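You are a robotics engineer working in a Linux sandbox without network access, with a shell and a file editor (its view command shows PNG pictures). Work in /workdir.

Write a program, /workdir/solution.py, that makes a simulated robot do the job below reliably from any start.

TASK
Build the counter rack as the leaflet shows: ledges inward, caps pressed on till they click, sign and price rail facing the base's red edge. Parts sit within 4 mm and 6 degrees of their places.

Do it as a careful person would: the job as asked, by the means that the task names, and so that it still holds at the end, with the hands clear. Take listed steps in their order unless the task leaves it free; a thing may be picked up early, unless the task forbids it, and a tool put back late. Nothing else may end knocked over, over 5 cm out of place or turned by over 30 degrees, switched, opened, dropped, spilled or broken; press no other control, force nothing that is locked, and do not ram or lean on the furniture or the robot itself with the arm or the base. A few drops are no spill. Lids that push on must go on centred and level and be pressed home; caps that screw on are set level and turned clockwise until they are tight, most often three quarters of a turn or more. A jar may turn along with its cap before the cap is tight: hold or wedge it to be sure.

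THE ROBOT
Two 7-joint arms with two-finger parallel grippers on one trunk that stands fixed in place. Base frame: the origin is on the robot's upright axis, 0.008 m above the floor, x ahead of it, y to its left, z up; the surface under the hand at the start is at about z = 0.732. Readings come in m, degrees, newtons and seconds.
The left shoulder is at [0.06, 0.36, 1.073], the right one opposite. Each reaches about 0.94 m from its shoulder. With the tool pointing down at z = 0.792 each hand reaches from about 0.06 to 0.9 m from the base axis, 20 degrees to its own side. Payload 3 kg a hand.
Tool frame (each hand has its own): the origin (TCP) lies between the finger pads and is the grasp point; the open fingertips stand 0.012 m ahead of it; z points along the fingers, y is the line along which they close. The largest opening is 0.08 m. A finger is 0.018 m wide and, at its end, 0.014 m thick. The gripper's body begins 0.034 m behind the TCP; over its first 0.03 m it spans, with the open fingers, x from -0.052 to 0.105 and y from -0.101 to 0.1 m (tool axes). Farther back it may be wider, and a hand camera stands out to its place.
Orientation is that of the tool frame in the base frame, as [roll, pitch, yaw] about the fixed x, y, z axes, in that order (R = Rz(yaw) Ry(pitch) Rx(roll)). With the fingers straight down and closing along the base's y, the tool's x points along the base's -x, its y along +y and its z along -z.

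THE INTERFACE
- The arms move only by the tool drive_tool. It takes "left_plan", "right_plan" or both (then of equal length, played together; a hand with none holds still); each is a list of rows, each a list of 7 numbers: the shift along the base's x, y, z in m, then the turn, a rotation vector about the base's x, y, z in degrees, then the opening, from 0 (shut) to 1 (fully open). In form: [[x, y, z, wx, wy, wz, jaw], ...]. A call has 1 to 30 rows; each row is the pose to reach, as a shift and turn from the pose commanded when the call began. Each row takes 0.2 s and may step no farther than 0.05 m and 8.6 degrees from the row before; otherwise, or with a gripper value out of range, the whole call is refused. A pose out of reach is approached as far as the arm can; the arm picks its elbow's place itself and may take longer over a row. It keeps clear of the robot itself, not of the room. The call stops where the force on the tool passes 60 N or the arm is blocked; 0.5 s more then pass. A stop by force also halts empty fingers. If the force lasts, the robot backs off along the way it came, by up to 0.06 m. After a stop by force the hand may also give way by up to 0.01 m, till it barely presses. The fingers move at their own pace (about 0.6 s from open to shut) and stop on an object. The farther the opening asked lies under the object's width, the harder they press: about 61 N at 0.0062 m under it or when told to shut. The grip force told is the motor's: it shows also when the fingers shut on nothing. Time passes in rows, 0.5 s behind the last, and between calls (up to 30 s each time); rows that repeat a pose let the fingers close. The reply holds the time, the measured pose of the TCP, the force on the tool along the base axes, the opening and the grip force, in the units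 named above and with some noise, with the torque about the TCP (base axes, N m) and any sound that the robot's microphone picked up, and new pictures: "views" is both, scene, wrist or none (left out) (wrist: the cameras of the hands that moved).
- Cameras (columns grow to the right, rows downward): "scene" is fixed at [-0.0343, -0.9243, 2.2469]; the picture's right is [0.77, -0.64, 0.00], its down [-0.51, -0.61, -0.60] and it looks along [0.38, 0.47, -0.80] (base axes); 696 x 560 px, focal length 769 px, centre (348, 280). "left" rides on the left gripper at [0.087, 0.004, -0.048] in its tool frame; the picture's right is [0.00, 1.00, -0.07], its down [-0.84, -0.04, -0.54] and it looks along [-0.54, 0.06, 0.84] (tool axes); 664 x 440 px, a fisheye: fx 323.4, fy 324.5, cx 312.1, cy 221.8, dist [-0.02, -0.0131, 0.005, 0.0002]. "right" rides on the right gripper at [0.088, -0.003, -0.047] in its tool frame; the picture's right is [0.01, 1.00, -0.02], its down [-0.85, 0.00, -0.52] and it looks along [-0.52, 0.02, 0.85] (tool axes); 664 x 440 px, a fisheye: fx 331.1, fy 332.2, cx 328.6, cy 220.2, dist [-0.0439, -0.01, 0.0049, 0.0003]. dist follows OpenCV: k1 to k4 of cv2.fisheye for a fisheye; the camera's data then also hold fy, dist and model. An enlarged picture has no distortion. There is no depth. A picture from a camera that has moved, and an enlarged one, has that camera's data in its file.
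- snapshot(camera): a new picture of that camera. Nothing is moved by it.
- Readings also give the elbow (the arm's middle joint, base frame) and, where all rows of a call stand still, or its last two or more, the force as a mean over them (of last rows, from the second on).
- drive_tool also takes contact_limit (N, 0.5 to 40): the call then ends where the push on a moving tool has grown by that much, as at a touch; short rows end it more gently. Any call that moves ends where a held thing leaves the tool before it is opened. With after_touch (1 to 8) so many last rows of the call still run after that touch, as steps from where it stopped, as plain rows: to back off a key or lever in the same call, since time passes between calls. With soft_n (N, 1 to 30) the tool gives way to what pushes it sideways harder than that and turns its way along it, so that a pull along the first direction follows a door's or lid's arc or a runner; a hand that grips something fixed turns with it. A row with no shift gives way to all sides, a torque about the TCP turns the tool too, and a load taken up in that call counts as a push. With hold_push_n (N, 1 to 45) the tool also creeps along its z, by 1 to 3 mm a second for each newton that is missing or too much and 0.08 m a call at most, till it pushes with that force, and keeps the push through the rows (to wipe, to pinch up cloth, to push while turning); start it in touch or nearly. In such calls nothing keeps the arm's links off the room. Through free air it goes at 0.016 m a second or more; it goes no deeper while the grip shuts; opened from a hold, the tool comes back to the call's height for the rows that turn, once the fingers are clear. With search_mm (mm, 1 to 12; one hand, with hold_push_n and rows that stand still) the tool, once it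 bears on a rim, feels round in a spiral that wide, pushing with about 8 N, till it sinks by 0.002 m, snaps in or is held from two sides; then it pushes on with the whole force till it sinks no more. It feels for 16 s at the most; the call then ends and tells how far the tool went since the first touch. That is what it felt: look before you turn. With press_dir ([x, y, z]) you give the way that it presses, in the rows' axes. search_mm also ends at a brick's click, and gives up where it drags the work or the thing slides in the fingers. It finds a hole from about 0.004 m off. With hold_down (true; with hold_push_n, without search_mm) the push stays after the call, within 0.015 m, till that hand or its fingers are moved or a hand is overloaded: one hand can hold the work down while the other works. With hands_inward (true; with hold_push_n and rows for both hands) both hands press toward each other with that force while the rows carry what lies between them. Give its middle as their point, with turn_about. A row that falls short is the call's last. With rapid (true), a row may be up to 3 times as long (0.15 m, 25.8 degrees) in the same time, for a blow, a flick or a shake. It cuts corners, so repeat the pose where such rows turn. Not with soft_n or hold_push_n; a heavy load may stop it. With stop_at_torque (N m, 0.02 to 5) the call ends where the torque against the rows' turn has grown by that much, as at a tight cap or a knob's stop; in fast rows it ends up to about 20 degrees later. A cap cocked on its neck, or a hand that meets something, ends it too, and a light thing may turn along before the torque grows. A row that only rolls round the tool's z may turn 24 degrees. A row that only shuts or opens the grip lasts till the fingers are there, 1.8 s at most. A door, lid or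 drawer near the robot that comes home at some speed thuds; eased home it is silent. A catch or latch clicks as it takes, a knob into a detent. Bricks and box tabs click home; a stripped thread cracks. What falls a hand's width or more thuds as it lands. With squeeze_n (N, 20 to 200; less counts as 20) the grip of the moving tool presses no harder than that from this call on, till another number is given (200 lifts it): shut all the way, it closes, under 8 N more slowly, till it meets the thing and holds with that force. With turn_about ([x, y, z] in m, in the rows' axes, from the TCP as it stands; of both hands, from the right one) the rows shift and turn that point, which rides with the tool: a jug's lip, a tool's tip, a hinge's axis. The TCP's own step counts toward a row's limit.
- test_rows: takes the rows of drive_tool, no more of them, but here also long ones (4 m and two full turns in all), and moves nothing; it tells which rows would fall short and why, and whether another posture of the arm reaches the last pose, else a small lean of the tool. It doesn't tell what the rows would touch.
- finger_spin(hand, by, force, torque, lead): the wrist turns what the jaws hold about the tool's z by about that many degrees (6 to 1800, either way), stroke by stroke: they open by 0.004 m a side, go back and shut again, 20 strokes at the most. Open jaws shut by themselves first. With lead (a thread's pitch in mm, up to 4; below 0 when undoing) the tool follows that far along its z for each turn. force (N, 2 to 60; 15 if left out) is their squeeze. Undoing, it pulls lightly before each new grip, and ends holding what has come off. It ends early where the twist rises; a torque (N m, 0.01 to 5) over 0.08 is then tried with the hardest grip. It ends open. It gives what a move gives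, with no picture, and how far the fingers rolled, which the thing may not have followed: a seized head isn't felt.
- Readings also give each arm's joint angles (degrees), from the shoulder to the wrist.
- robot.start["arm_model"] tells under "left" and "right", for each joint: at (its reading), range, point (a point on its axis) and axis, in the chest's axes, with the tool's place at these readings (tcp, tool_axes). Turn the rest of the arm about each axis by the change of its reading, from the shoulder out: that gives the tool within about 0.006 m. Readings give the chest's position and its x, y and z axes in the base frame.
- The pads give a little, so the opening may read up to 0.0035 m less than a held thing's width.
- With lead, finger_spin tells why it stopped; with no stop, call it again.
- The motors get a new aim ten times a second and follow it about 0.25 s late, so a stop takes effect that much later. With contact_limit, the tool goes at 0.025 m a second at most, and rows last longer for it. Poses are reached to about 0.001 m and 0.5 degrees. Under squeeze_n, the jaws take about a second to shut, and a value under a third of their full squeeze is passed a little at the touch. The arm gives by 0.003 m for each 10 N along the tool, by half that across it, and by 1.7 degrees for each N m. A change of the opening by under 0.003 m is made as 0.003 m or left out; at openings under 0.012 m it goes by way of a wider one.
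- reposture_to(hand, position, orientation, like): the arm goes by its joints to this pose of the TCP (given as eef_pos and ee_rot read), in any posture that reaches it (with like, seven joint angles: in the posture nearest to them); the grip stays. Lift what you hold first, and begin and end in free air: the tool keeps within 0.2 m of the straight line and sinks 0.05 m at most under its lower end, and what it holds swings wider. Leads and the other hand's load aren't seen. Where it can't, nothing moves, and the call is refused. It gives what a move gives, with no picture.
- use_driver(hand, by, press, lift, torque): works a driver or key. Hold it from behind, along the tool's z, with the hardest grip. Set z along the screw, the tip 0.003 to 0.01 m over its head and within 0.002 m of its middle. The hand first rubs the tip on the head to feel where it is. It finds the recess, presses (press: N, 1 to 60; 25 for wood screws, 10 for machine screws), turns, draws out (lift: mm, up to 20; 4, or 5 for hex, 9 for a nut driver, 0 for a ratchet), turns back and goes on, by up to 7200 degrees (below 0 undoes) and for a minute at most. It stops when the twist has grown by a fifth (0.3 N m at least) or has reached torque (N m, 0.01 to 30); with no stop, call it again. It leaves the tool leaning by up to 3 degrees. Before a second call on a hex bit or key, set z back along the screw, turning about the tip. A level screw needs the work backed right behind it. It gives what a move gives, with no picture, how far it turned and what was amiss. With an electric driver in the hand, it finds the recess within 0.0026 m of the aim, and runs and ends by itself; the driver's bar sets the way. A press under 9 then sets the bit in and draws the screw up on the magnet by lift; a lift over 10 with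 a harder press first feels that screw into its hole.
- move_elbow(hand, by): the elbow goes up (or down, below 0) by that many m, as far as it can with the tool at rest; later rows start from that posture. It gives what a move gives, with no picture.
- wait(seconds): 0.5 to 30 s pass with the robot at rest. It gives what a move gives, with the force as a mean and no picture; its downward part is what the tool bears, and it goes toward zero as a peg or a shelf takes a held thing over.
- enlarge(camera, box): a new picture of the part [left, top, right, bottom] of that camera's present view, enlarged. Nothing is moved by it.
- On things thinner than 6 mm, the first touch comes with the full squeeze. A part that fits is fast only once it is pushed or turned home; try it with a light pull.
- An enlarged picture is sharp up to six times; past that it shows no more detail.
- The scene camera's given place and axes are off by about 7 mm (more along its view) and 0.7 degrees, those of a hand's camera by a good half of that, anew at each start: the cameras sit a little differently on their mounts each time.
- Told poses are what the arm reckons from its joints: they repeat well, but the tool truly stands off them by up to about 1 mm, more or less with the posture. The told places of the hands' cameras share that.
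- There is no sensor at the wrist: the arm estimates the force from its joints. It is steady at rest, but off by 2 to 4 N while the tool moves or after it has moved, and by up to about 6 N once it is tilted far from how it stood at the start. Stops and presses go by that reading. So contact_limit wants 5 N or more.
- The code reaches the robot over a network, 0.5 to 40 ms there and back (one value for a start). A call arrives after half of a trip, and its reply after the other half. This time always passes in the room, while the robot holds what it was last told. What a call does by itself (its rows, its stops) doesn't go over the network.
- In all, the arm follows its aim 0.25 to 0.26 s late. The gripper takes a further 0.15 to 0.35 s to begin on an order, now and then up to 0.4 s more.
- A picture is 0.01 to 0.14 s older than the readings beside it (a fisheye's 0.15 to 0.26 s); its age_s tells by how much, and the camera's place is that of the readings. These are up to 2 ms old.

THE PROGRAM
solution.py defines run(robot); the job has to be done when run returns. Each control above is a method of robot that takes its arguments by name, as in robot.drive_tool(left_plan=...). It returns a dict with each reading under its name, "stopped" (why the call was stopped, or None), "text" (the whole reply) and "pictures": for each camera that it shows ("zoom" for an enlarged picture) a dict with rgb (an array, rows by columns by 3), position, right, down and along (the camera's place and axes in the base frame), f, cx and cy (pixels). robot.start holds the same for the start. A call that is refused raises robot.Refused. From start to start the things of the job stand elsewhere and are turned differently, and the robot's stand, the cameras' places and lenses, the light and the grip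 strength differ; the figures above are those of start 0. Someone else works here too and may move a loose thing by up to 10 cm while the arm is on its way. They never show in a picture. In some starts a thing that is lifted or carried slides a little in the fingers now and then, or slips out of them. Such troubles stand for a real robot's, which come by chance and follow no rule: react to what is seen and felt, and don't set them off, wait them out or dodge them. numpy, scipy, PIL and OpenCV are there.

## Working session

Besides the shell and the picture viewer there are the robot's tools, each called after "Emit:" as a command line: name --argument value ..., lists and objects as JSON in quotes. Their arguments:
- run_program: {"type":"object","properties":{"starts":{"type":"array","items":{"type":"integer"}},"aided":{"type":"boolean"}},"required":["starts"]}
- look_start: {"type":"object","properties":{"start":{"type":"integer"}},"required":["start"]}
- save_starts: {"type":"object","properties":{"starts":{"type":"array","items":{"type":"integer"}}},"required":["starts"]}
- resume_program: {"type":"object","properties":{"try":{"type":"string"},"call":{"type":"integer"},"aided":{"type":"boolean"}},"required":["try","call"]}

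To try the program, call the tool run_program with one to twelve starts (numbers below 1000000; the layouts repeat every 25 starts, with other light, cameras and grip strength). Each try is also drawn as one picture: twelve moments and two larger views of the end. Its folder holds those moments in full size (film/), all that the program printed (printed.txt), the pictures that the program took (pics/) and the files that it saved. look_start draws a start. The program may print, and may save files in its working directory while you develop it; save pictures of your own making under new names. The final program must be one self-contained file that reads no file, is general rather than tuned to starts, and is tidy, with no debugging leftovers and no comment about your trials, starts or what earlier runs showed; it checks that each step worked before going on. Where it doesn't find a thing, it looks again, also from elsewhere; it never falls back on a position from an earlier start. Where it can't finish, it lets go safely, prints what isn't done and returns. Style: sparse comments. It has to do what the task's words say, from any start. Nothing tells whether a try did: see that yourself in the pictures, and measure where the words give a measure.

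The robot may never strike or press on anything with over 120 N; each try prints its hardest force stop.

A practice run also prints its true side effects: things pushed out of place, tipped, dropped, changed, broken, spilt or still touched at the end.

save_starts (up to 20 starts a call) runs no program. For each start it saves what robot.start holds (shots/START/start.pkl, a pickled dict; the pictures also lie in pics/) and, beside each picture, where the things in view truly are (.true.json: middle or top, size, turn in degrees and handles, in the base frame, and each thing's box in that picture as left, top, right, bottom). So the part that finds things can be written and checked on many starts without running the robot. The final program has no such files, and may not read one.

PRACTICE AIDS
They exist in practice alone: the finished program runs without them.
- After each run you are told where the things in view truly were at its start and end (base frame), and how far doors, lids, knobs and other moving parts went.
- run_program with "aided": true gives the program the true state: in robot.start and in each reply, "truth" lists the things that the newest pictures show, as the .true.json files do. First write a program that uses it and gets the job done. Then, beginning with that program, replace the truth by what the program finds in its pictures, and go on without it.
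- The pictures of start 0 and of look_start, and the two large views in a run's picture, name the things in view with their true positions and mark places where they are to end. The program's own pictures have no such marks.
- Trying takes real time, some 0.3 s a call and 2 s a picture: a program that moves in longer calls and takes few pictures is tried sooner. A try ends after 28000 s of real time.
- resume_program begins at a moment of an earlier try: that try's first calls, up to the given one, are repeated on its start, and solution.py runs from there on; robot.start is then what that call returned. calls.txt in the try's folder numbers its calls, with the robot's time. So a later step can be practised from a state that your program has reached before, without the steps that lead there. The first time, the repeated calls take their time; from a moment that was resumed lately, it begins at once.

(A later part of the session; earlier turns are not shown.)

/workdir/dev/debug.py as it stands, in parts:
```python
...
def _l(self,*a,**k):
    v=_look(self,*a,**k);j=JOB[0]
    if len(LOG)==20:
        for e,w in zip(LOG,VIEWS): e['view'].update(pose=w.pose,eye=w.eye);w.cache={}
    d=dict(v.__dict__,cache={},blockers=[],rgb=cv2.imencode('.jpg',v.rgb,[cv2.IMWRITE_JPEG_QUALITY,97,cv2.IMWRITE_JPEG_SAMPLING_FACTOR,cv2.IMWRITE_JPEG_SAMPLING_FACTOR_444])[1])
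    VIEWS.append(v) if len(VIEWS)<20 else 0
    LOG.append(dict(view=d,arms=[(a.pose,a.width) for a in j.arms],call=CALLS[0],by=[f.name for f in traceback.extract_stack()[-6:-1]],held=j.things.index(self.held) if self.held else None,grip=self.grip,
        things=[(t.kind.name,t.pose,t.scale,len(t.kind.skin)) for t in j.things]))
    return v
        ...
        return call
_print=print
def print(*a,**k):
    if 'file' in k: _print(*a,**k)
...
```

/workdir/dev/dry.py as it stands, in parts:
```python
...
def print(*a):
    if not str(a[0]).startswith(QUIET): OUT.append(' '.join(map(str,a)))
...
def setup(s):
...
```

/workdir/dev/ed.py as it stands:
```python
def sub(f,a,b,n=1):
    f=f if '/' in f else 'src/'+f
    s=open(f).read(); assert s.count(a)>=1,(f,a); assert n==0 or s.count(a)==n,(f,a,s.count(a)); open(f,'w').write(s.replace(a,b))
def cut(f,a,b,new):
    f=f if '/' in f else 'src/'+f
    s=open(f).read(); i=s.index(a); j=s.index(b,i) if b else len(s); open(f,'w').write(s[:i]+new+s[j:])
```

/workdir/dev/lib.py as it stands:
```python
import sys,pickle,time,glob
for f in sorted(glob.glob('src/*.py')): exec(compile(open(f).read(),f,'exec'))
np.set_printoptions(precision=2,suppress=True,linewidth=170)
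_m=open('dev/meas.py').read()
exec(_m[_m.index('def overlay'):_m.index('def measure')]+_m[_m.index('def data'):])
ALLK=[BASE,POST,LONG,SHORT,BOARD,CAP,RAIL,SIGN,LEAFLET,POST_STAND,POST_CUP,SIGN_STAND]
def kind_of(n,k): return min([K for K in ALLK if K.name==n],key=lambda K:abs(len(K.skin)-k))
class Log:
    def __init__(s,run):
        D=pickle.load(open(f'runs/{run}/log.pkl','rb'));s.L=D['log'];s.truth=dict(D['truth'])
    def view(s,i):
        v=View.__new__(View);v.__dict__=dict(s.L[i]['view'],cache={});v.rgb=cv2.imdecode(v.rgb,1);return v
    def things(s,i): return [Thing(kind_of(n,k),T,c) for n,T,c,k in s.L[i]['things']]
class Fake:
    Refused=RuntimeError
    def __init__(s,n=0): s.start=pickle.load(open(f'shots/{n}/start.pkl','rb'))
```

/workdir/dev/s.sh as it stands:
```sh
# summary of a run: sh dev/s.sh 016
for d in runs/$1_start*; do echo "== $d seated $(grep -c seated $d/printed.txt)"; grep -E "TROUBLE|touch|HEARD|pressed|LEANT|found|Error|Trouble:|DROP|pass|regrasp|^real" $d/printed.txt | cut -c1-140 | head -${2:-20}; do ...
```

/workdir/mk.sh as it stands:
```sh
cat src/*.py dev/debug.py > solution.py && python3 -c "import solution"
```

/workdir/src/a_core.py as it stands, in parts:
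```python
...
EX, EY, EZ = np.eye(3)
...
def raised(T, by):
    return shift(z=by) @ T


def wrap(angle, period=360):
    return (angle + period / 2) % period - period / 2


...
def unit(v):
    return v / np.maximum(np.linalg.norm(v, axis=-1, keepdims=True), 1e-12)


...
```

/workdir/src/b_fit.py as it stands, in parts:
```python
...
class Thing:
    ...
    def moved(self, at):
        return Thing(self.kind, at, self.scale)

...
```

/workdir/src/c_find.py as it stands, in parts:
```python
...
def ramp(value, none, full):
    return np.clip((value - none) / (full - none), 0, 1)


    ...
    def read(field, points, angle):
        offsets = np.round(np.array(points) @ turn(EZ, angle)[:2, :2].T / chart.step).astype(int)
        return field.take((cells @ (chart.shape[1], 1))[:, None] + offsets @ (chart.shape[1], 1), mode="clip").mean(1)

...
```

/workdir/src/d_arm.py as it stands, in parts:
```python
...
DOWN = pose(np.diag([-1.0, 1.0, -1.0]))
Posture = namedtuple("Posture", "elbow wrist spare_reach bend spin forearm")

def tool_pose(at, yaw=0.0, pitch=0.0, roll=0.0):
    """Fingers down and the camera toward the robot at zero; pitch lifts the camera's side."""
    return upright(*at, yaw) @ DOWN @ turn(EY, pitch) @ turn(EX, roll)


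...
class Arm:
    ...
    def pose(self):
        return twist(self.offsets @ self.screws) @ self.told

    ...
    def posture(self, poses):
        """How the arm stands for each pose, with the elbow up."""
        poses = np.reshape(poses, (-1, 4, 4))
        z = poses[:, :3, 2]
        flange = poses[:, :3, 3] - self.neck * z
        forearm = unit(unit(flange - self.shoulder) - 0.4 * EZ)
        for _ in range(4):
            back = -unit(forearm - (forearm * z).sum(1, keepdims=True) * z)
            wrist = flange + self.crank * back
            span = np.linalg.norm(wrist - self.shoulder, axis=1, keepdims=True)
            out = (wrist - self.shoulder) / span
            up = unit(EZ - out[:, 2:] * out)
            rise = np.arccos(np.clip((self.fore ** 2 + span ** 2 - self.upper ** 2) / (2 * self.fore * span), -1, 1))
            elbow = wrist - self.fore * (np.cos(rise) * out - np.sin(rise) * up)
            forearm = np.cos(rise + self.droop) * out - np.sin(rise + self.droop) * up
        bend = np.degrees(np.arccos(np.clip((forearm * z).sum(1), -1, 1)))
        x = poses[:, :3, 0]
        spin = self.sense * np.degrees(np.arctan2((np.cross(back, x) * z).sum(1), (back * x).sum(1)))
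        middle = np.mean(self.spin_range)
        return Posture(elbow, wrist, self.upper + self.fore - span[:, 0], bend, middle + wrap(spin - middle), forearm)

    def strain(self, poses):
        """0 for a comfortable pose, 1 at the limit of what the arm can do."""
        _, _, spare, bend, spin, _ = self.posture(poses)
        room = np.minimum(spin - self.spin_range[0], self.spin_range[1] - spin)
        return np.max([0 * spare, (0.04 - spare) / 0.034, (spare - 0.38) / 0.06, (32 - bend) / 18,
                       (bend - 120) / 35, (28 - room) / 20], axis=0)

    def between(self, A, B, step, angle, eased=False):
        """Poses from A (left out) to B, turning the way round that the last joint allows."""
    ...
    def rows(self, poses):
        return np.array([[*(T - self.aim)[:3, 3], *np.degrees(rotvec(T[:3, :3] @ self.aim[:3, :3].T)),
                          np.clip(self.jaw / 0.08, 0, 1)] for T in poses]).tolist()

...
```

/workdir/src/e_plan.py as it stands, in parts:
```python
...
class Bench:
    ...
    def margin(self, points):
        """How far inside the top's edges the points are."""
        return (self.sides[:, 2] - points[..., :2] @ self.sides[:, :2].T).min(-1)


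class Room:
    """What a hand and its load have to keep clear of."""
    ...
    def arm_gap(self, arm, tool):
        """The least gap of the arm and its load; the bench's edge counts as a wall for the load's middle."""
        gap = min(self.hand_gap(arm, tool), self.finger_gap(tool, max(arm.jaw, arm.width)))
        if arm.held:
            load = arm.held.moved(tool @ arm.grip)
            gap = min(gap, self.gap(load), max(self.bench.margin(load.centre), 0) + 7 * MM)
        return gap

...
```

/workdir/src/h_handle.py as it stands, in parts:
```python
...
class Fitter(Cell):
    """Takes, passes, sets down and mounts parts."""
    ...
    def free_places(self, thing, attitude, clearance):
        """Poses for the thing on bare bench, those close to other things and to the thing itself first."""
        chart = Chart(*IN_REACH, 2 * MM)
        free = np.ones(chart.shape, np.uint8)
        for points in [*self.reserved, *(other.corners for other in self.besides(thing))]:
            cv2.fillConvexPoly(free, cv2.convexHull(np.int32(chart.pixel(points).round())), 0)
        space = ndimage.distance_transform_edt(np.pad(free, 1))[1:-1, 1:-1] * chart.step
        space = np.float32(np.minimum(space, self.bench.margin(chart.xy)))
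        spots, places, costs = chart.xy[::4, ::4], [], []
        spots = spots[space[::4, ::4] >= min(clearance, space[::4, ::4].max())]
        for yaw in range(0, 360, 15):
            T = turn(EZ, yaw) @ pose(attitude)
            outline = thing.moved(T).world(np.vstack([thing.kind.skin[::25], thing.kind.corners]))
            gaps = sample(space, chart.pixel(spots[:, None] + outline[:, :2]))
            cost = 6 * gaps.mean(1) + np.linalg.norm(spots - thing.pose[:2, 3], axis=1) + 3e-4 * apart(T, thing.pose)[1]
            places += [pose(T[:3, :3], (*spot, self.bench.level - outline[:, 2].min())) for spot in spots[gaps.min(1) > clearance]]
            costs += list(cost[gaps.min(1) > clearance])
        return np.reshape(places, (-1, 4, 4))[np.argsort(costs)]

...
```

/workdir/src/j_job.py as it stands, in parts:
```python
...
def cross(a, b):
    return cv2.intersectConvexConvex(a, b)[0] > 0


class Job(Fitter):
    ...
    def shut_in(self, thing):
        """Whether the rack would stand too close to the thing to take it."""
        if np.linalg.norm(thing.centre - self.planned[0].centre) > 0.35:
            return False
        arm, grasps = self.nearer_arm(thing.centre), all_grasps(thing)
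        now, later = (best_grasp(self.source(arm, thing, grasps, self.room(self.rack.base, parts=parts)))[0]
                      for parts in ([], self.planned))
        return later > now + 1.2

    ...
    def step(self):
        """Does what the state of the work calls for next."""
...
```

View /workdir/pics/m1.png

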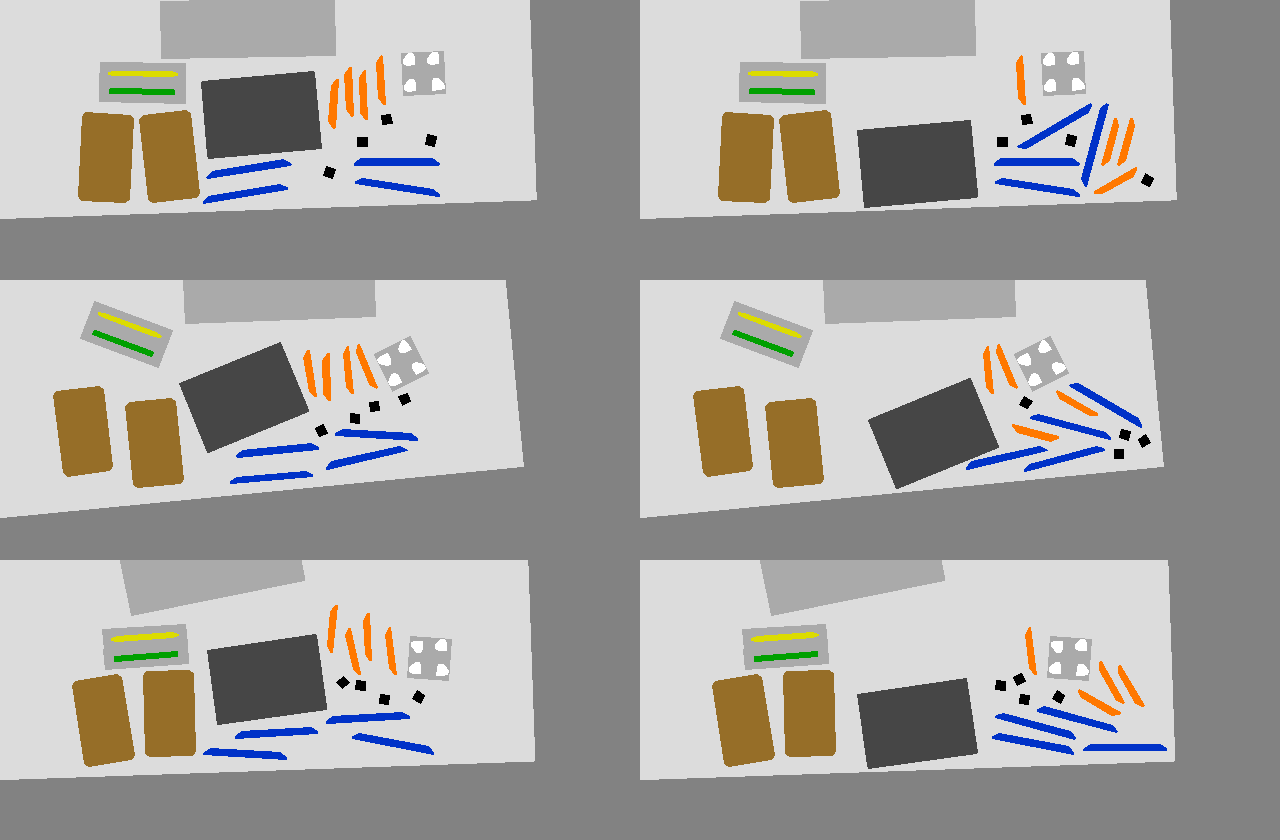

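```bash
cd /workdir && export OMP_NUM_THREADS=1 && cat > /tmp/t.py <<'EOF'
exec(open('dev/dry.py').read())
P=builtins.print
_r=Room.route
def route(s,a,A,B):
    w=_r(s,a,A,B)
    if w is None:
        P(A[:3,3],B[:3,3],A[:3,2],B[:3,2],a.strain([A,B]),a.posture([A,B]).spin,a.posture([A,B]).spare_reach,s.arm_gap(a,A),s.arm_gap(a,B))
        for up in (0,.04,.08,.12,.17):
            P(up,a.strain([raised(A,up),raised(B,up)]),s.arm_gap(a,raised(A,up)),s.arm_gap(a,raised(B,up)))
        Q=a.between(raised(A,.3),raised(B,.08),.03,10);P(a.strain(Q),a.posture(Q).spin,np.array([s.arm_gap(a,T) for T in Q])*1e3)
    return w
Room.route=route
j=setup(4);j.palette=1
while 1: j.step()
EOF
python3 /tmp/t.py 2>&1 | head -14 | cut -c1-220
```

```text
[ 0.74 -0.53  0.8 ] [ 0.61 -0.15  0.98] [ 0.48 -0.13 -0.87] [-0.5  -0.04 -0.87] [0.41 0.  ] [-9.12 11.98] [0.05 0.1 ] 0.020753598 0.022503985
0 [0.41 0.  ] 0.020753598 0.022503985
0.04 [0.61 0.  ] 0.025 0.025
0.08 [1.52 0.  ] 0.025 0.025
0.12 [1.39 0.  ] 0.025 0.025
0.17 [1.08 0.  ] 0.025 0.025
[0. 0. 0. 0. 0. 0. 0. 0. 0. 0. 0. 0. 0. 0. 0. 0. 0. 0. 0. 0. 0. 0.] [-167.75 -158.16 -148.85 -139.75 -130.81 -122.02 -113.33 -104.72  -96.19  -87.71  -79.28  -70.88  -62.5   -54.14  -45.79  -37.45  -29.1   -20.73  -12.34
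   13.03] [25. 25. 25. 25. 25. 25. 25. 25. 25. 25. 25. 25. 25. 25. 25. 25. 25. 25. 25. 25. 25. 25.]
Traceback (most recent call last):
  File "/tmp/t.py", line 14, in <module>
    while 1: j.step()
             ~~~~~~^^
  File "src/j_job.py", line 223, in step
    self.fetch(self.rack.open_seats())
```

```bash
cd /workdir && cat > /tmp/e.py <<'EOF'
exec(open('dev/ed.py').read())
sub('d_arm.py','''        forearm = unit(unit(flange - self.shoulder) - 0.4 * EZ)
''','''        forearm, bend = unit(unit(flange - self.shoulder) - 0.7 * EZ), 180
''')
sub('d_arm.py','''        bend = np.degrees(np.arccos(np.clip((forearm * z).sum(1), -1, 1)))
''','''            bend = np.minimum(bend, np.degrees(np.arctan2(-(forearm * back).sum(1), (forearm * z).sum(1))))
''')
sub('j_job.py','return later > now + 1.2','return later > now + 2.5')
sub('h_handle.py','''            places += [pose(T''','''            cost += 0.5 * ramp(self.bench.margin(spots), 0.09, 0.02) ** 2
            places += [pose(T''')
EOF
python3 /tmp/e.py; cat > /tmp/t.py <<'EOF'
exec(open('dev/lib.py').read())
a=Arm(Fake(),'right');print(Fake().start['arm_model']['right']['range'])
for x in (.5,.6,.7,.8):
  for z in (.76,1.0):
    print(x,z,[ '%.0f/%.0f'%(a.posture(T).bend[0],a.posture(T).spin[0]) for T in [tool_pose((x,-.36,z),0,p) for p in (-90,-60,-45,-30,-20,-10,0,30,45)]+[tool_pose((x,-.36,z),90,p) for p in (15,30,45,70,90)]])
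EOF
python3 /tmp/t.py
```

```text
[[-164.0, 164.0], [-99.0, 99.0], [-164.0, 164.0], [6.0, 174.0], [-164.0, 164.0], [-33.0, 179.0], [-209.0, 119.0]]
0.5 0.76 ['109/-180', '58/-180', '34/-180', '-40/-180', '-23/-180', '-16/-180', '10/-0', '54/-0', '74/-0', '16/-43', '30/-29', '46/-21', '74/-15', '95/-12']
0.5 1.0 ['65/-180', '16/-180', '-21/-180', '6/-0', '21/-0', '35/-0', '49/-0', '84/-0', '101/-0', '51/-73', '59/-59', '69/-48', '88/-36', '105/-30']
0.6 0.76 ['95/-180', '47/-180', '24/-180', '-27/-180', '-14/-180', '5/-0', '21/-0', '66/-0', '88/-0', '26/-58', '38/-41', '52/-31', '78/-24', '98/-22']
0.6 1.0 ['62/-180', '15/-180', '-18/-180', '7/-0', '22/-0', '37/-0', '51/-0', '91/-0', '110/-0', '54/-75', '60/-62', '70/-52', '89/-42', '104/-37']
0.7 0.76 ['81/-180', '36/-180', '12/-180', '-15/-180', '1/-1', '17/-0', '32/-0', '81/-0', '115/-0', '36/-67', '46/-51', '59/-42', '83/-36', '101/-36']
0.7 1.0 ['56/-180', '9/-180', '-13/-180', '12/-0', '27/-0', '43/-0', '58/-0', '104/-0', '133/-0', '60/-77', '66/-66', '74/-58', '91/-50', '105/-46']
0.8 0.76 ['68/-180', '22/-180', '-23/0', '-38/-180', '14/-0', '30/-0', '47/-0', '101/-0', '116/-0', '51/-75', '59/-63', '70/-56', '91/-56', '104/-56']
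0.8 1.0 ['48/-180', '-2/121', '-25/-180', '20/-0', '36/-0', '52/-0', '69/-0', '119/-0', '132/-0', '71/-81', '75/-73', '82/-67', '95/-62', '105/-61']
```

```bash
cd /workdir && cat > /tmp/e.py <<'EOF'
exec(open('dev/ed.py').read())
sub('d_arm.py','- 0.7 * EZ), 180','- 0.5 * EZ), 180')
sub('d_arm.py','"elbow wrist spare_reach bend spin forearm"','"elbow wrist spare_reach roll bend spin forearm"')
sub('d_arm.py','''        middle = np.mean(self.spin_range)
        return Posture(elbow, wrist, self.upper + self.fore - span[:, 0], bend, middle + wrap(spin - middle), forearm)''','''        roll = np.degrees(np.arccos(np.clip((np.cross(z, back) * np.cross(up, out)).sum(1), -1, 1)))
        middle, spare = np.mean(self.spin_range), self.upper + self.fore - span[:, 0]
        return Posture(elbow, wrist, spare, roll, bend, middle + wrap(spin - middle), forearm)''')
sub('d_arm.py','_, _, spare, bend, spin, _ =','_, _, spare, roll, bend, spin, _ =')
sub('d_arm.py','''(32 - bend) / 18,
                       (bend - 120) / 35,''','''(roll - 100) / 35,
                       (28 - bend) / 22, (bend - 120) / 35,''')
EOF
python3 /tmp/e.py && sh mk.sh && cat > dev/alldry.sh <<'EOF'
export OMP_NUM_THREADS=1; python3 dev/dry.py 0 26 2 3 4 5 > /tmp/a.txt 2>&1 & python3 dev/dry.py 6 7 8 9 10 11 > /tmp/b.txt 2>&1; wait; cat /tmp/a.txt /tmp/b.txt | sed 's/base \[.*\])\]//' | cut -c1-220
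EOF
sh dev/alldry.sh
```

```text
== 0 cpu 36 moves 654 aside ['long', 'short']  0.3
== 26 cpu 125 moves 802 aside ['long', 'long', 'short', 'long', 'short', 'cap', 'cap', 'cap', 'cap']  0.0
== 2 cpu 46 moves 759 aside ['long', 'long', 'short', 'short', 'short', 'cap', 'cap']  0.0
== 3 cpu 42 moves 699 aside ['long', 'long', 'long', 'short']  0.1
== 4 cpu 48 moves 779 aside ['long', 'long', 'short', 'short', 'short', 'cap']  0.0
== 5 cpu 39 moves 709 aside ['long', 'long', 'short', 'short']  1.2
== 6 cpu 71 moves 728 aside ['long', 'long', 'long', 'short', 'short']  0.0
== 7 cpu 34 moves 700 aside ['long', 'long', 'short', 'cap']  0.0
== 8 cpu 35 moves 660 aside ['long', 'long']  0.0
== 9 cpu 38 moves 740 aside ['long', 'long', 'long', 'short', 'short']  0.0
== 10 cpu 48 moves 712 aside ['long', 'long', 'short', 'cap']  0.0
== 11 cpu 37 moves 721 aside ['long', 'long', 'short', 'cap', 'cap']  0.0
```

```bash
cd /workdir && cat > /tmp/e.py <<'EOF'
exec(open('dev/ed.py').read())
sub('dev/debug.py','''_print=print
''','''DROPS={}
DROP=[None,None];DICE=[];DROPPED=[]
_take=Fitter.take
def _t(self,arm,thing,grasp):
    if not DICE: DICE.append(np.random.default_rng(int(self.robot.start['pictures']['scene']['rgb'].sum())%100000))
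    d=DICE[0];DROP[:]=None,thing
    if thing not in DROPPED and d.random()<DROPS.get(thing.kind.name,0): DROP[0]=int(d.choice([d.integers(4,14),d.integers(10,48)]))
    _take(self,arm,thing,grasp)
Fitter.take=_t
_drive=drive_arms
def drive_arms(robot,plans,**o):
    a=next(iter(plans));P=list(plans[a])
    if a.held and a.held is DROP[1] and DROP[0] is not None and not o and len(P):
        n=DROP[0];DROP[0]-=len(P)
        if DROP[0]<0:
            DROP[0]=None;DROPPED.append(a.held);P=(P+P[-1:]*3)[:n+3][:30];rows=a.rows(P)
            for r in rows[-3:]: r[6]=min(1,(a.width+.014)/.08)
            print('DROP',a.held.kind.name,n,a.held.moved(P[-2]@a.grip).centre)
            a.read(robot.drive_tool(**{a.hand+'_plan':rows}));a.aim=P[-1]
            return _drive(robot,{a:[a.aim]}) or 'regripped'
    return _drive(robot,plans,**o)
_print=print
''')
sub('dev/debug.py','''        things=[''','''        lost=[(t.kind.name,t.pose,t.taken_from) for t in j.lost],bench=(j.bench.level,j.bench.sides),
        things=[''')
sub('dev/s.sh','TROUBLE|touch|HEARD|pressed|LEANT|found|Error|Trouble:|DROP|pass|regrasp|^real','Setback|touch|pressed F|LEANT|hunt|Error|Trouble:|DROP|pass|built|Not done|^real')
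EOF
python3 /tmp/e.py && sh mk.sh
```

```text
(no output)
```

Emit:
run_program --starts '[0,2,3,5,6,9,10]' --aided true

```text
start 0: the program ran to its end; ended at 1472 s after 1017 calls; force stops 0; side effects: none; picture: runs/017_start0/film.png
truly, at the start (base frame, m): shelf board middle [0.717, 0.346, 0.75], turned -7.0 degrees; yellow header sign middle [0.902, 0.23, 0.784], turned -94.0 degrees; green price rail middle [0.852, 0.233, 0.764], turned -94.0 degrees; shelf board middle [0.695, 0.176, 0.75], turned -7.0 degrees; counter rack base middle [0.756, -0.057, 0.753], turned -96.0 degrees; long beam middle [0.618, -0.079, 0.744], turned -103.0 degrees; long beam middle [0.547, -0.064, 0.744], turned -100.0 degrees; short beam middle [0.756, -0.251, 0.744], turned -1.0 degrees; short beam middle [0.753, -0.306, 0.744], turned -9.0 degrees; short beam middle [0.741, -0.345, 0.744], turned -2.0 degrees; long beam middle [0.58, -0.376, 0.744], turned -114.0 degrees; long beam middle [0.532, -0.3, 0.744], turned -100.0 degrees; short beam middle [0.735, -0.407, 0.744], turned -35.0 degrees; rack post middle [0.755, -0.493, 0.831], turned 83.0 degrees; rack post middle [0.701, -0.486, 0.831], turned -7.0 degrees; rack post middle [0.757, -0.554, 0.831], turned -7.0 degrees
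truly, at the end (base frame, m): shelf board middle [0.672, -0.038, 0.813], turned -93.0 degrees; yellow header sign middle [0.74, -0.042, 0.928], turned -93.0 degrees; green price rail middle [0.604, -0.034, 0.908], turned -93.0 degrees; shelf board middle [0.673, -0.038, 0.903], turned -93.0 degrees; counter rack base middle [0.672, -0.038, 0.753], turned -93.0 degrees; long beam middle [0.608, -0.034, 0.804], turned -93.0 degrees; long beam middle [0.736, -0.042, 0.895], turned 87.0 degrees; short beam middle [0.666, -0.147, 0.804], turned -3.0 degrees; short beam middle [0.667, -0.147, 0.895], turned -3.0 degrees; short beam middle [0.678, 0.071, 0.895], turned 177.0 degrees; long beam middle [0.608, -0.034, 0.895], turned -93.0 degrees; long beam middle [0.736, -0.042, 0.804], turned 87.0 degrees; short beam middle [0.678, 0.071, 0.804], turned 177.0 degrees; rack post middle [0.743, 0.068, 0.831], turned 177.0 degrees; rack post middle [0.601, -0.145, 0.831], turned -3.0 degrees; rack post middle [0.613, 0.075, 0.831], turned -93.0 degrees
























































































































































































































































































































































































































































































































































































































































































































































































































































































































































































































































































































































































































































































































































































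















































































































































































































































































































































































































































































































































































































































































































































































































































































































































































































































































































































































 
real 1303 cpu 134 mem 414

start 2: the program ran to its end; ended at 2056 s after 1367 calls; force stops 0; side effects: none; picture: runs/017_start2/film.png
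truly, at the start (base frame, m): shelf board middle [0.624, 0.457, 0.753], turned -9.0 degrees; yellow header sign middle [0.882, 0.363, 0.785], turned 57.0 degrees; green price rail middle [0.841, 0.389, 0.766], turned 57.0 degrees; shelf board middle [0.655, 0.269, 0.753], turned 5.0 degrees; counter rack base middle [0.752, 0.038, 0.756], turned -76.0 degrees; long beam middle [0.626, 0.003, 0.748], turned -78.0 degrees; long beam middle [0.556, 0.076, 0.748], turned -93.0 degrees; short beam middle [0.81, -0.122, 0.748], turned -2.0 degrees; short beam middle [0.786, -0.167, 0.748], turned 7.0 degrees; short beam middle [0.827, -0.221, 0.748], turned 7.0 degrees; long beam middle [0.619, -0.276, 0.748], turned -95.0 degrees; long beam middle [0.579, -0.251, 0.748], turned -91.0 degrees; short beam middle [0.801, -0.275, 0.748], turned 15.0 degrees; rack post middle [0.882, -0.322, 0.831], turned 89.0 degrees; rack post middle [0.83, -0.321, 0.831], turned -1.0 degrees; rack post middle [0.891, -0.38, 0.831], turned -4.0 degrees
truly, at the end (base frame, m): shelf board middle [0.65, -0.005, 0.9], turned -76.0 degrees; yellow header sign middle [0.711, 0.011, 0.924], turned -76.0 degrees; green price rail middle [0.587, -0.02, 0.905], turned -76.0 degrees; shelf board middle [0.649, -0.005, 0.813], turned 104.0 degrees; counter rack base middle [0.65, -0.004, 0.756], turned -76.0 degrees; long beam middle [0.59, -0.019, 0.805], turned -76.0 degrees; long beam middle [0.71, 0.011, 0.892], turned 104.0 degrees; short beam middle [0.625, 0.097, 0.892], turned -166.0 degrees; short beam middle [0.676, -0.106, 0.892], turned 14.0 degrees; short beam middle [0.624, 0.097, 0.805], turned -166.0 degrees; long beam middle [0.71, 0.011, 0.805], turned 104.0 degrees; long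 beam middle [0.591, -0.019, 0.892], turned -76.0 degrees; short beam middle [0.676, -0.106, 0.805], turned 14.0 degrees; rack post middle [0.685, 0.113, 0.831], turned -166.0 degrees; rack post middle [0.736, -0.091, 0.831], turned 104.0 degrees; rack post middle [0.564, 0.083, 0.831], turned -76.0 degrees











































































































































































































































































































































































































































































































































































































































































































































































































































































































































































































































































































































































































































































































































































































































































































































































































































































































































































































































































































































































































































































































































































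




























































































































































































































































































































































































 
real 1732 cpu 210 mem 436

start 3: the program ran to its end; ended at 1328 s after 949 calls; force stops 0; side effects: none; picture: runs/017_start3/film.png
truly, at the start (base frame, m): shelf board middle [0.66, 0.443, 0.754], turned 2.0 degrees; yellow header sign middle [0.875, 0.352, 0.787], turned -89.0 degrees; green price rail middle [0.826, 0.351, 0.767], turned -89.0 degrees; shelf board middle [0.672, 0.265, 0.754], turned 1.0 degrees; counter rack base middle [0.776, 0.047, 0.758], turned -90.0 degrees; long beam middle [0.582, 0.04, 0.749], turned -88.0 degrees; long beam middle [0.629, 0.053, 0.749], turned -91.0 degrees; short beam middle [0.817, -0.123, 0.749], turned -11.0 degrees; short beam middle [0.789, -0.193, 0.749], turned -4.0 degrees; short beam middle [0.817, -0.242, 0.749], turned -15.0 degrees; long beam middle [0.608, -0.228, 0.749], turned -91.0 degrees; long beam middle [0.564, -0.192, 0.749], turned -88.0 degrees; short beam middle [0.769, -0.297, 0.749], turned -4.0 degrees; rack post middle [0.846, -0.367, 0.834], turned 74.0 degrees; rack post middle [0.795, -0.353, 0.834], turned -16.0 degrees; rack post middle [0.839, -0.427, 0.834], turned -16.0 degrees
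truly, at the end (base frame, m): shelf board middle [0.634, 0.025, 0.816], turned 90.0 degrees; yellow header sign middle [0.702, 0.026, 0.929], turned -90.0 degrees; green price rail middle [0.568, 0.026, 0.909], turned -90.0 degrees; shelf board middle [0.635, 0.025, 0.904], turned 90.0 degrees; counter rack base middle [0.635, 0.026, 0.758], turned -90.0 degrees; long beam middle [0.572, 0.025, 0.896], turned -90.0 degrees; long beam middle [0.698, 0.026, 0.808], turned 90.0 degrees; short beam middle [0.636, 0.133, 0.808], turned 180.0 degrees; short beam middle [0.635, -0.081, 0.896], turned 0.0 degrees; short beam middle [0.636, 0.132, 0.896], turned 180.0 degrees; long beam middle [0.698, 0.026, 0.896], turned 90.0 degrees; long beam middle [0.572, 0.026, 0.808], turned -90.0 degrees; short beam middle [0.634, -0.082, 0.808], turned 0.0 degrees; rack post middle [0.699, 0.133, 0.834], turned 180.0 degrees; rack post middle [0.572, 0.134, 0.834], turned -90.0 degrees; rack post middle [0.571, -0.082, 0.834], turned 0.0 degrees





































































































































































































































































































































































































































































































































































































































































































































































































































































































































































































































































































































































































































































































































































































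


































































































































































































































































































































































































































































































































































































































































































































































































































































































































































































































































































































































 
real 1167 cpu 107 mem 417

start 5: the program ran to its end; ended at 1762 s after 1196 calls; force stops 0; side effects: none; picture: runs/017_start5/film.png
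truly, at the start (base frame, m): shelf board middle [0.639, 0.488, 0.766], turned -7.0 degrees; yellow header sign middle [0.85, 0.403, 0.8], turned 97.0 degrees; green price rail middle [0.799, 0.396, 0.78], turned 97.0 degrees; shelf board middle [0.659, 0.297, 0.766], turned 5.0 degrees; counter rack base middle [0.805, 0.087, 0.77], turned -83.0 degrees; long beam middle [0.62, 0.014, 0.76], turned -98.0 degrees; long beam middle [0.56, 0.014, 0.76], turned -87.0 degrees; short beam middle [0.842, -0.097, 0.76], turned -1.0 degrees; short beam middle [0.832, -0.149, 0.76], turned 9.0 degrees; short beam middle [0.851, -0.189, 0.76], turned 17.0 degrees; long beam middle [0.673, -0.216, 0.76], turned -84.0 degrees; long beam middle [0.596, -0.219, 0.76], turned -93.0 degrees; short beam middle [0.862, -0.243, 0.76], turned 11.0 degrees; rack post middle [0.845, -0.334, 0.848], turned 114.0 degrees; rack post middle [0.795, -0.356, 0.848], turned 24.0 degrees; rack post middle [0.88, -0.385, 0.848], turned 24.0 degrees
truly, at the end (base frame, m): shelf board middle [0.639, 0.044, 0.921], turned -83.0 degrees; yellow header sign middle [0.707, 0.051, 0.947], turned -83.0 degrees; green price rail middle [0.57, 0.036, 0.926], turned -84.0 degrees; shelf board middle [0.638, 0.044, 0.83], turned 97.0 degrees; counter rack base middle [0.639, 0.045, 0.77], turned -83.0 degrees; long beam middle [0.704, 0.052, 0.821], turned 97.0 degrees; long beam middle [0.575, 0.037, 0.821], turned -83.0 degrees; short beam middle [0.626, 0.155, 0.821], turned -173.0 degrees; short beam middle [0.652, -0.066, 0.821], turned 7.0 degrees; short beam middle [0.626, 0.155, 0.913], turned -173.0 degrees; long beam middle [0.575, 0.037, 0.913], turned -84.0 degrees; long beam middle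 [0.704, 0.052, 0.913], turned 97.0 degrees; short beam middle [0.652, -0.065, 0.913], turned 7.0 degrees; rack post middle [0.692, 0.163, 0.848], turned -173.0 degrees; rack post middle [0.561, 0.148, 0.848], turned -83.0 degrees; rack post middle [0.718, -0.059, 0.848], turned 97.0 degrees



























































































































































































































































































































































































































































































































































































































































































































































































































































































































































































































































































































































































































































































































































































































































































































































































































































































































































































































































































































































































































































































































































































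












































































































































































































































































































































































 
real 1512 cpu 141 mem 422

start 6: the program ran to its end; ended at 1435 s after 979 calls; force stops 0; side effects: none; picture: runs/017_start6/film.png
truly, at the start (base frame, m): shelf board middle [0.648, 0.441, 0.759], turned 9.0 degrees; yellow header sign middle [0.856, 0.337, 0.792], turned 94.0 degrees; green price rail middle [0.807, 0.333, 0.772], turned -86.0 degrees; shelf board middle [0.665, 0.275, 0.759], turned 2.0 degrees; counter rack base middle [0.749, 0.031, 0.762], turned -82.0 degrees; long beam middle [0.617, 0.008, 0.753], turned -87.0 degrees; long beam middle [0.565, 0.086, 0.753], turned -93.0 degrees; short beam middle [0.877, -0.131, 0.753], turned -6.0 degrees; short beam middle [0.82, -0.182, 0.753], turned 13.0 degrees; short beam middle [0.856, -0.22, 0.753], turned 3.0 degrees; long beam middle [0.655, -0.221, 0.753], turned -87.0 degrees; long beam middle [0.59, -0.285, 0.753], turned -101.0 degrees; short beam middle [0.821, -0.277, 0.753], turned 6.0 degrees; rack post middle [0.832, -0.343, 0.839], turned 86.0 degrees; rack post middle [0.779, -0.339, 0.839], turned -4.0 degrees; rack post middle [0.837, -0.403, 0.839], turned 0.0 degrees
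truly, at the end (base frame, m): shelf board middle [0.64, 0.004, 0.909], turned 98.0 degrees; yellow header sign middle [0.706, 0.014, 0.934], turned -82.0 degrees; green price rail middle [0.574, -0.005, 0.914], turned -82.0 degrees; shelf board middle [0.64, 0.005, 0.82], turned 98.0 degrees; counter rack base middle [0.64, 0.005, 0.762], turned -82.0 degrees; long beam middle [0.703, 0.013, 0.901], turned 98.0 degrees; long beam middle [0.578, -0.004, 0.812], turned -82.0 degrees; short beam middle [0.626, 0.111, 0.812], turned -172.0 degrees; short beam middle [0.655, -0.102, 0.812], turned 8.0 degrees; short beam middle [0.655, -0.102, 0.901], turned 8.0 degrees; long beam middle [0.703, 0.013, 0.812], turned 98.0 degrees; long beam middle [0.578, -0.004, 0.901], turned -82.0 degrees; short beam middle [0.626, 0.11, 0.901], turned -172.0 degrees; rack post middle [0.562, 0.103, 0.839], turned -82.0 degrees; rack post middle [0.689, 0.12, 0.839], turned -172.0 degrees; rack post middle [0.719, -0.094, 0.839], turned 98.0 degrees




































































































































































































































































































































































































































































































































































































































































































































































































































































































































































































































































































































































































































































































































































































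



































































































































































































































































































































































































































































































































































































































































































































































































































































































































































































































































































































































 
real 1289 cpu 156 mem 448

start 9: the program ran to its end; ended at 1638 s after 1134 calls; force stops 0; side effects: none; picture: runs/017_start9/film.png
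truly, at the start (base frame, m): shelf board middle [0.677, 0.39, 0.757], turned 4.0 degrees; yellow header sign middle [0.914, 0.327, 0.791], turned -89.0 degrees; green price rail middle [0.863, 0.326, 0.771], turned 91.0 degrees; shelf board middle [0.692, 0.226, 0.757], turned -3.0 degrees; counter rack base middle [0.753, -0.01, 0.761], turned -90.0 degrees; long beam middle [0.614, -0.017, 0.752], turned -99.0 degrees; long beam middle [0.571, -0.031, 0.752], turned -95.0 degrees; short beam middle [0.806, -0.182, 0.752], turned -4.0 degrees; short beam middle [0.799, -0.232, 0.752], turned -5.0 degrees; short beam middle [0.818, -0.283, 0.752], turned 0.0 degrees; long beam middle [0.658, -0.333, 0.752], turned -87.0 degrees; long beam middle [0.603, -0.248, 0.752], turned -107.0 degrees; short beam middle [0.824, -0.325, 0.752], turned -8.0 degrees; rack post middle [0.819, -0.386, 0.84], turned 127.0 degrees; rack post middle [0.775, -0.42, 0.84], turned 37.0 degrees; rack post middle [0.864, -0.429, 0.84], turned 37.0 degrees
truly, at the end (base frame, m): shelf board middle [0.648, -0.012, 0.913], turned -90.0 degrees; yellow header sign middle [0.717, -0.012, 0.938], turned -90.0 degrees; green price rail middle [0.579, -0.01, 0.918], turned -90.0 degrees; shelf board middle [0.648, -0.011, 0.821], turned -90.0 degrees; counter rack base middle [0.648, -0.011, 0.761], turned -90.0 degrees; long beam middle [0.583, -0.011, 0.812], turned -90.0 degrees; long beam middle [0.714, -0.011, 0.812], turned 90.0 degrees; short beam middle [0.65, 0.1, 0.813], turned 180.0 degrees; short beam middle [0.647, -0.122, 0.813], turned 0.0 degrees; short beam middle [0.648, -0.122, 0.904], turned 0.0 degrees; long beam middle [0.714, -0.012, 0.904], turned 90.0 degrees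; long beam middle [0.583, -0.011, 0.904], turned -90.0 degrees; short beam middle [0.649, 0.099, 0.904], turned 180.0 degrees; rack post middle [0.582, -0.123, 0.84], turned 0.0 degrees; rack post middle [0.583, 0.101, 0.84], turned -90.0 degrees; rack post middle [0.716, 0.1, 0.84], turned 180.0 degrees













































































































































































































































































































































































































































































































































































































































































































































































































































































































































































































































































































































































































































































































































































































































































































































































































































































































































































































































































































































































































































































































































































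


























































































































































































































































































































































































 
real 1376 cpu 129 mem 424

start 10: the program ran to its end; ended at 2370 s after 1541 calls; force stops 0; side effects: none; picture: runs/017_start10/film.png
truly, at the start (base frame, m): shelf board middle [0.735, 0.407, 0.754], turned -20.0 degrees; yellow header sign middle [0.942, 0.259, 0.786], turned -122.0 degrees; green price rail middle [0.901, 0.285, 0.767], turned -122.0 degrees; shelf board middle [0.701, 0.227, 0.754], turned -1.0 degrees; counter rack base middle [0.756, -0.037, 0.757], turned -83.0 degrees; long beam middle [0.612, -0.009, 0.748], turned -91.0 degrees; long beam middle [0.569, -0.045, 0.748], turned -92.0 degrees; short beam middle [0.805, -0.194, 0.748], turned 2.0 degrees; short beam middle [0.797, -0.226, 0.748], turned 2.0 degrees; short beam middle [0.779, -0.281, 0.748], turned 15.0 degrees; long beam middle [0.64, -0.281, 0.748], turned -100.0 degrees; long beam middle [0.564, -0.336, 0.748], turned -89.0 degrees; short beam middle [0.837, -0.318, 0.748], turned 5.0 degrees; rack post middle [0.817, -0.386, 0.832], turned 90.0 degrees; rack post middle [0.764, -0.386, 0.832], turned 0.0 degrees; rack post middle [0.826, -0.444, 0.832], turned 0.0 degrees
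truly, at the end (base frame, m): shelf board middle [0.65, -0.014, 0.901], turned -82.0 degrees; yellow header sign middle [0.942, 0.259, 0.786], turned -122.0 degrees; green price rail middle [0.901, 0.285, 0.767], turned -122.0 degrees; shelf board middle [0.65, -0.014, 0.814], turned -82.0 degrees; counter rack base middle [0.65, -0.014, 0.757], turned -82.0 degrees; long beam middle [0.589, -0.022, 0.893], turned -82.0 degrees; long beam middle [0.711, -0.005, 0.893], turned 98.0 degrees; short beam middle [0.636, 0.091, 0.806], turned -172.0 degrees; short beam middle [0.664, -0.118, 0.893], turned 8.0 degrees; short beam middle [0.665, -0.118, 0.806], turned 8.0 degrees; long beam middle [0.711, -0.006, 0.806], turned 98.0 degrees; long beam middle [0.589, -0.022, 0.806], turned -82.0 degrees; short beam middle [0.636, 0.09, 0.893], turned -173.0 degrees; rack post middle [0.726, -0.11, 0.832], turned 98.0 degrees; rack post middle [0.602, -0.127, 0.832], turned 8.0 degrees; rack post middle [0.574, 0.083, 0.832], turned -82.0 degrees





























































































































































































































































































































































































































































































































































































































































































































































































































































































































































































































































































































































































































































































































































































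










































































































































































































































































































































































































































































































































































































































































































































































































































































































































































































































































































































































 
real 2085 cpu 266 mem 430
```

```bash
cd /workdir && sh dev/s.sh 017 30
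```

```text
== runs/017_start0 seated 53
[309/65]    touch [0.8 0.3 0.9] [ 0.47 -0.11  9.02]
[311/65] Setback: the lower right beam does not go in
[602/129] Setback: the fingers missed a long beam
[621/133]    hunt long beam 0.85 0.38 [ 0.53 -0.11  0.74] 0 low -0.5
[633/136]    hunt long beam 0.91 0.56 [ 0.53 -0.11  0.74] 0 low -0.1
[912/190] Setback: a price rail is not where it was
[930/194]    hunt price rail 0.64 0.30 [0.86 0.23 0.77] 179 low 25.4
[940/197]    hunt price rail 0.84 0.49 [0.87 0.23 0.76] 1 low 17.3
[1017/212] The rack is built.
real 1303 cpu 134 mem 414
== runs/017_start10 seated 128
[241/46] Setback: a post slipped out of the fingers
[258/50]    hunt post 0.83 0.23 [ 0.66 -0.25  0.75] 89 low -3.8
[269/53]    hunt post 0.86 0.42 [ 0.66 -0.25  0.75] 90 low -0.3
[282/57]    hunt long beam 0.98 0.48 [ 0.62 -0.28  0.75] 1 low -1.0
[293/60]    hunt long beam 0.91 0.61 [ 0.62 -0.28  0.75] 0 low -0.7
[306/64]    hunt short beam 0.89 0.37 [ 0.8  -0.28  0.75] 0 low -0.4
[318/67]    hunt short beam 0.87 0.58 [ 0.8  -0.28  0.75] 0 low -0.7
[330/71]    hunt cap 0.93 0.05 [ 0.67 -0.32  0.74] 0 low -0.4
[339/74]    hunt cap 0.96 0.25 [ 0.67 -0.32  0.74] 1 low -0.5
[355/78]    hunt price rail 0.90 0.45 [0.9  0.28 0.77] 3 low 17.8
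[364/81]    hunt price rail 0.81 0.56 [0.9  0.28 0.77] 1 low 16.6
[382/85]    hunt cap 0.96 -0.03 [ 0.59 -0.23  0.74] 4 low -2.5
[393/88]    hunt cap 0.92 0.36 [ 0.59 -0.23  0.74] 1 low -0.8
[416/93] Setback: the fingers missed a post
[430/97]    hunt post 0.87 0.32 [ 0.66 -0.25  0.75] 90 low -1.3
[440/100]    hunt post 0.85 0.45 [ 0.66 -0.25  0.75] 90 low -0.7
[461/105] Setback: the fingers missed a post
[475/109]    hunt post 0.87 0.28 [ 0.66 -0.25  0.75] 90 low -1.1
[486/112]    hunt post 0.87 0.37 [ 0.66 -0.25  0.75] 90 low -0.5
[514/118] pass [ 0.64 -0.24  0.94] [-0.18  0.7  -0.7 ] [ 0.08 -0.86 -0.5 ] [  0.     0.   161.41]
[1080/236] Setback: a cap is not where it was
[1098/240]    hunt cap 0.98 0.25 [ 0.69 -0.24  0.74] 0 low -1.0
[1110/243]    hunt cap 0.87 -0.17 [ 0.69 -0.25  0.74] 178 low -2.6
[1136/249] pass [0.64 0.24 1.07] [-0.02  0.99 -0.17] [ 0.  -1.  -0.1] [ 0.   0.  15.2]
[1172/255]    touch [ 0.5 -0.2  1.5] [ 0.07 -0.12  9.14]
[1174/255] Setback: the cap 3 does not go in
[1206/263]    touch [ 0.7 -0.8  2.1] [ 0.72 -0.31  9.19]
[1208/263] Setback: the cap 3 does not go in
[1241/271]    touch [ 1.4 -1.4  1.6] [ 0.64 -0.57  8.78]
[1243/271] Setback: the cap 3 does not go in
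== runs/017_start2 seated 52
[153/32] Setback: a short beam is not where it was
[168/36]    hunt short beam 0.96 0.43 [ 0.84 -0.21  0.75] 0 low -0.5
[181/39]    hunt short beam 0.94 0.55 [ 0.84 -0.21  0.75] 0 low -0.3
[338/58] Setback: a post slipped out of the fingers
[353/62]    hunt post 0.92 0.23 [ 0.82 -0.38  0.83] 0 low 10.8
[362/65]    hunt post 0.95 0.48 [ 0.82 -0.38  0.83] 0 low 11.0
[449/82] Setback: a post slipped out of the fingers
[469/86]    hunt post 0.93 0.35 [ 0.85 -0.38  0.83] 0 low 10.8
[478/89]    hunt post 0.95 0.54 [ 0.85 -0.38  0.83] 0 low 10.9
[624/119]    touch [ 0.4 -2.2  1.8] [ 2.3  -8.19  0.7 ]
[626/119] Setback: the lower right beam does not go in
[660/127] Setback: the lower right beam has shifted in the fingers
[672/129] Setback: a short beam slipped out of the fingers
[688/133]    hunt short beam 0.92 0.42 [ 0.65 -0.04  0.75] 90 low 11.9
[705/136]    hunt short beam 0.91 0.62 [ 0.65 -0.04  0.75] 91 low 11.2
[731/142] pass [ 0.64 -0.24  0.94] [-0.45  0.64 -0.62] [-0.03 -0.72 -0.7 ] [44.2   0.   20.45]
[1043/200] Setback: a long beam stands another way round
[1343/260] Setback: the price rail may not sit right
[1367/264] The rack is built.
real 1732 cpu 210 mem 436
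== runs/017_start3 seated 25
[949/186] The rack is built.
real 1167 cpu 107 mem 417
== runs/017_start5 seated 64
[360/71]    touch [ 0.8 -1.6  1.6] [ 1.14 -9.38 -0.11]
[372/74] Setback: a short beam is not where it was
[388/78]    hunt short beam 0.97 0.50 [ 0.71 -0.57  0.76] 0 low -0.1
[399/81]    hunt short beam 0.89 0.61 [ 0.71 -0.57  0.76] 0 low -0.3
[758/153] Setback: a cap slipped out of the fingers
[773/157]    hunt cap 0.91 0.31 [ 0.7  -0.29  0.76] 179 low -1.1
[784/160]    hunt cap 0.89 0.49 [ 0.7  -0.29  0.76] 2 low 1.4
[833/169]    touch [ 0.9 -0.4  1.7] [0.44 0.34 9.3 ]
[835/169] Setback: the cap 1 does not go in
[868/177]    touch [-0.1 -0.2  0.8] [0.53 0.79 8.98]
[870/177] Setback: the cap 1 does not go in
[903/185]    touch [ 0.9 -0.2  0.5] [0.9  0.55 8.84]
[905/185] Setback: the cap 2 does not go in
[911/186] Setback: a cap slipped out of the fingers
[925/190]    hunt cap 0.98 0.06 [ 0.65 -0.03  0.92] 89 low 160.3
[935/193]    hunt cap 0.95 0.22 [ 0.65 -0.03  0.92] 90 low 160.6
[1196/244] The rack is built.
real 1512 cpu 141 mem 422
== runs/017_start6 seated 33
[380/77] Setback: a short beam is not where it was
[397/81]    hunt short beam 0.92 0.40 [ 0.8  -0.5   0.75] 0 low -0.7
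[407/84]    hunt short beam 0.92 0.56 [ 0.8  -0.5   0.75] 0 low -0.1
[959/197] Setback: the price rail may not sit right
[979/201] The rack is built.
real 1289 cpu 156 mem 448
== runs/017_start9 seated 62
[444/84] Setback: a long beam stands another way round
[470/89] Setback: a long beam stands another way round
[743/147] Setback: a board slipped out of the fingers
[757/151]    hunt board 0.88 0.58 [0.68 0.39 0.75] 1 low -0.8
[768/154]    hunt board 0.87 0.66 [0.68 0.39 0.75] 0 low 0.0
[1024/201] Setback: a price rail is not where it was
[1041/205]    hunt price rail 0.67 0.15 [0.88 0.33 0.78] 173 low 28.8
[1051/208]    hunt price rail 0.74 0.54 [0.88 0.33 0.77] 13 low 16.4
[1134/224] The rack is built.
real 1376 cpu 129 mem 424
```

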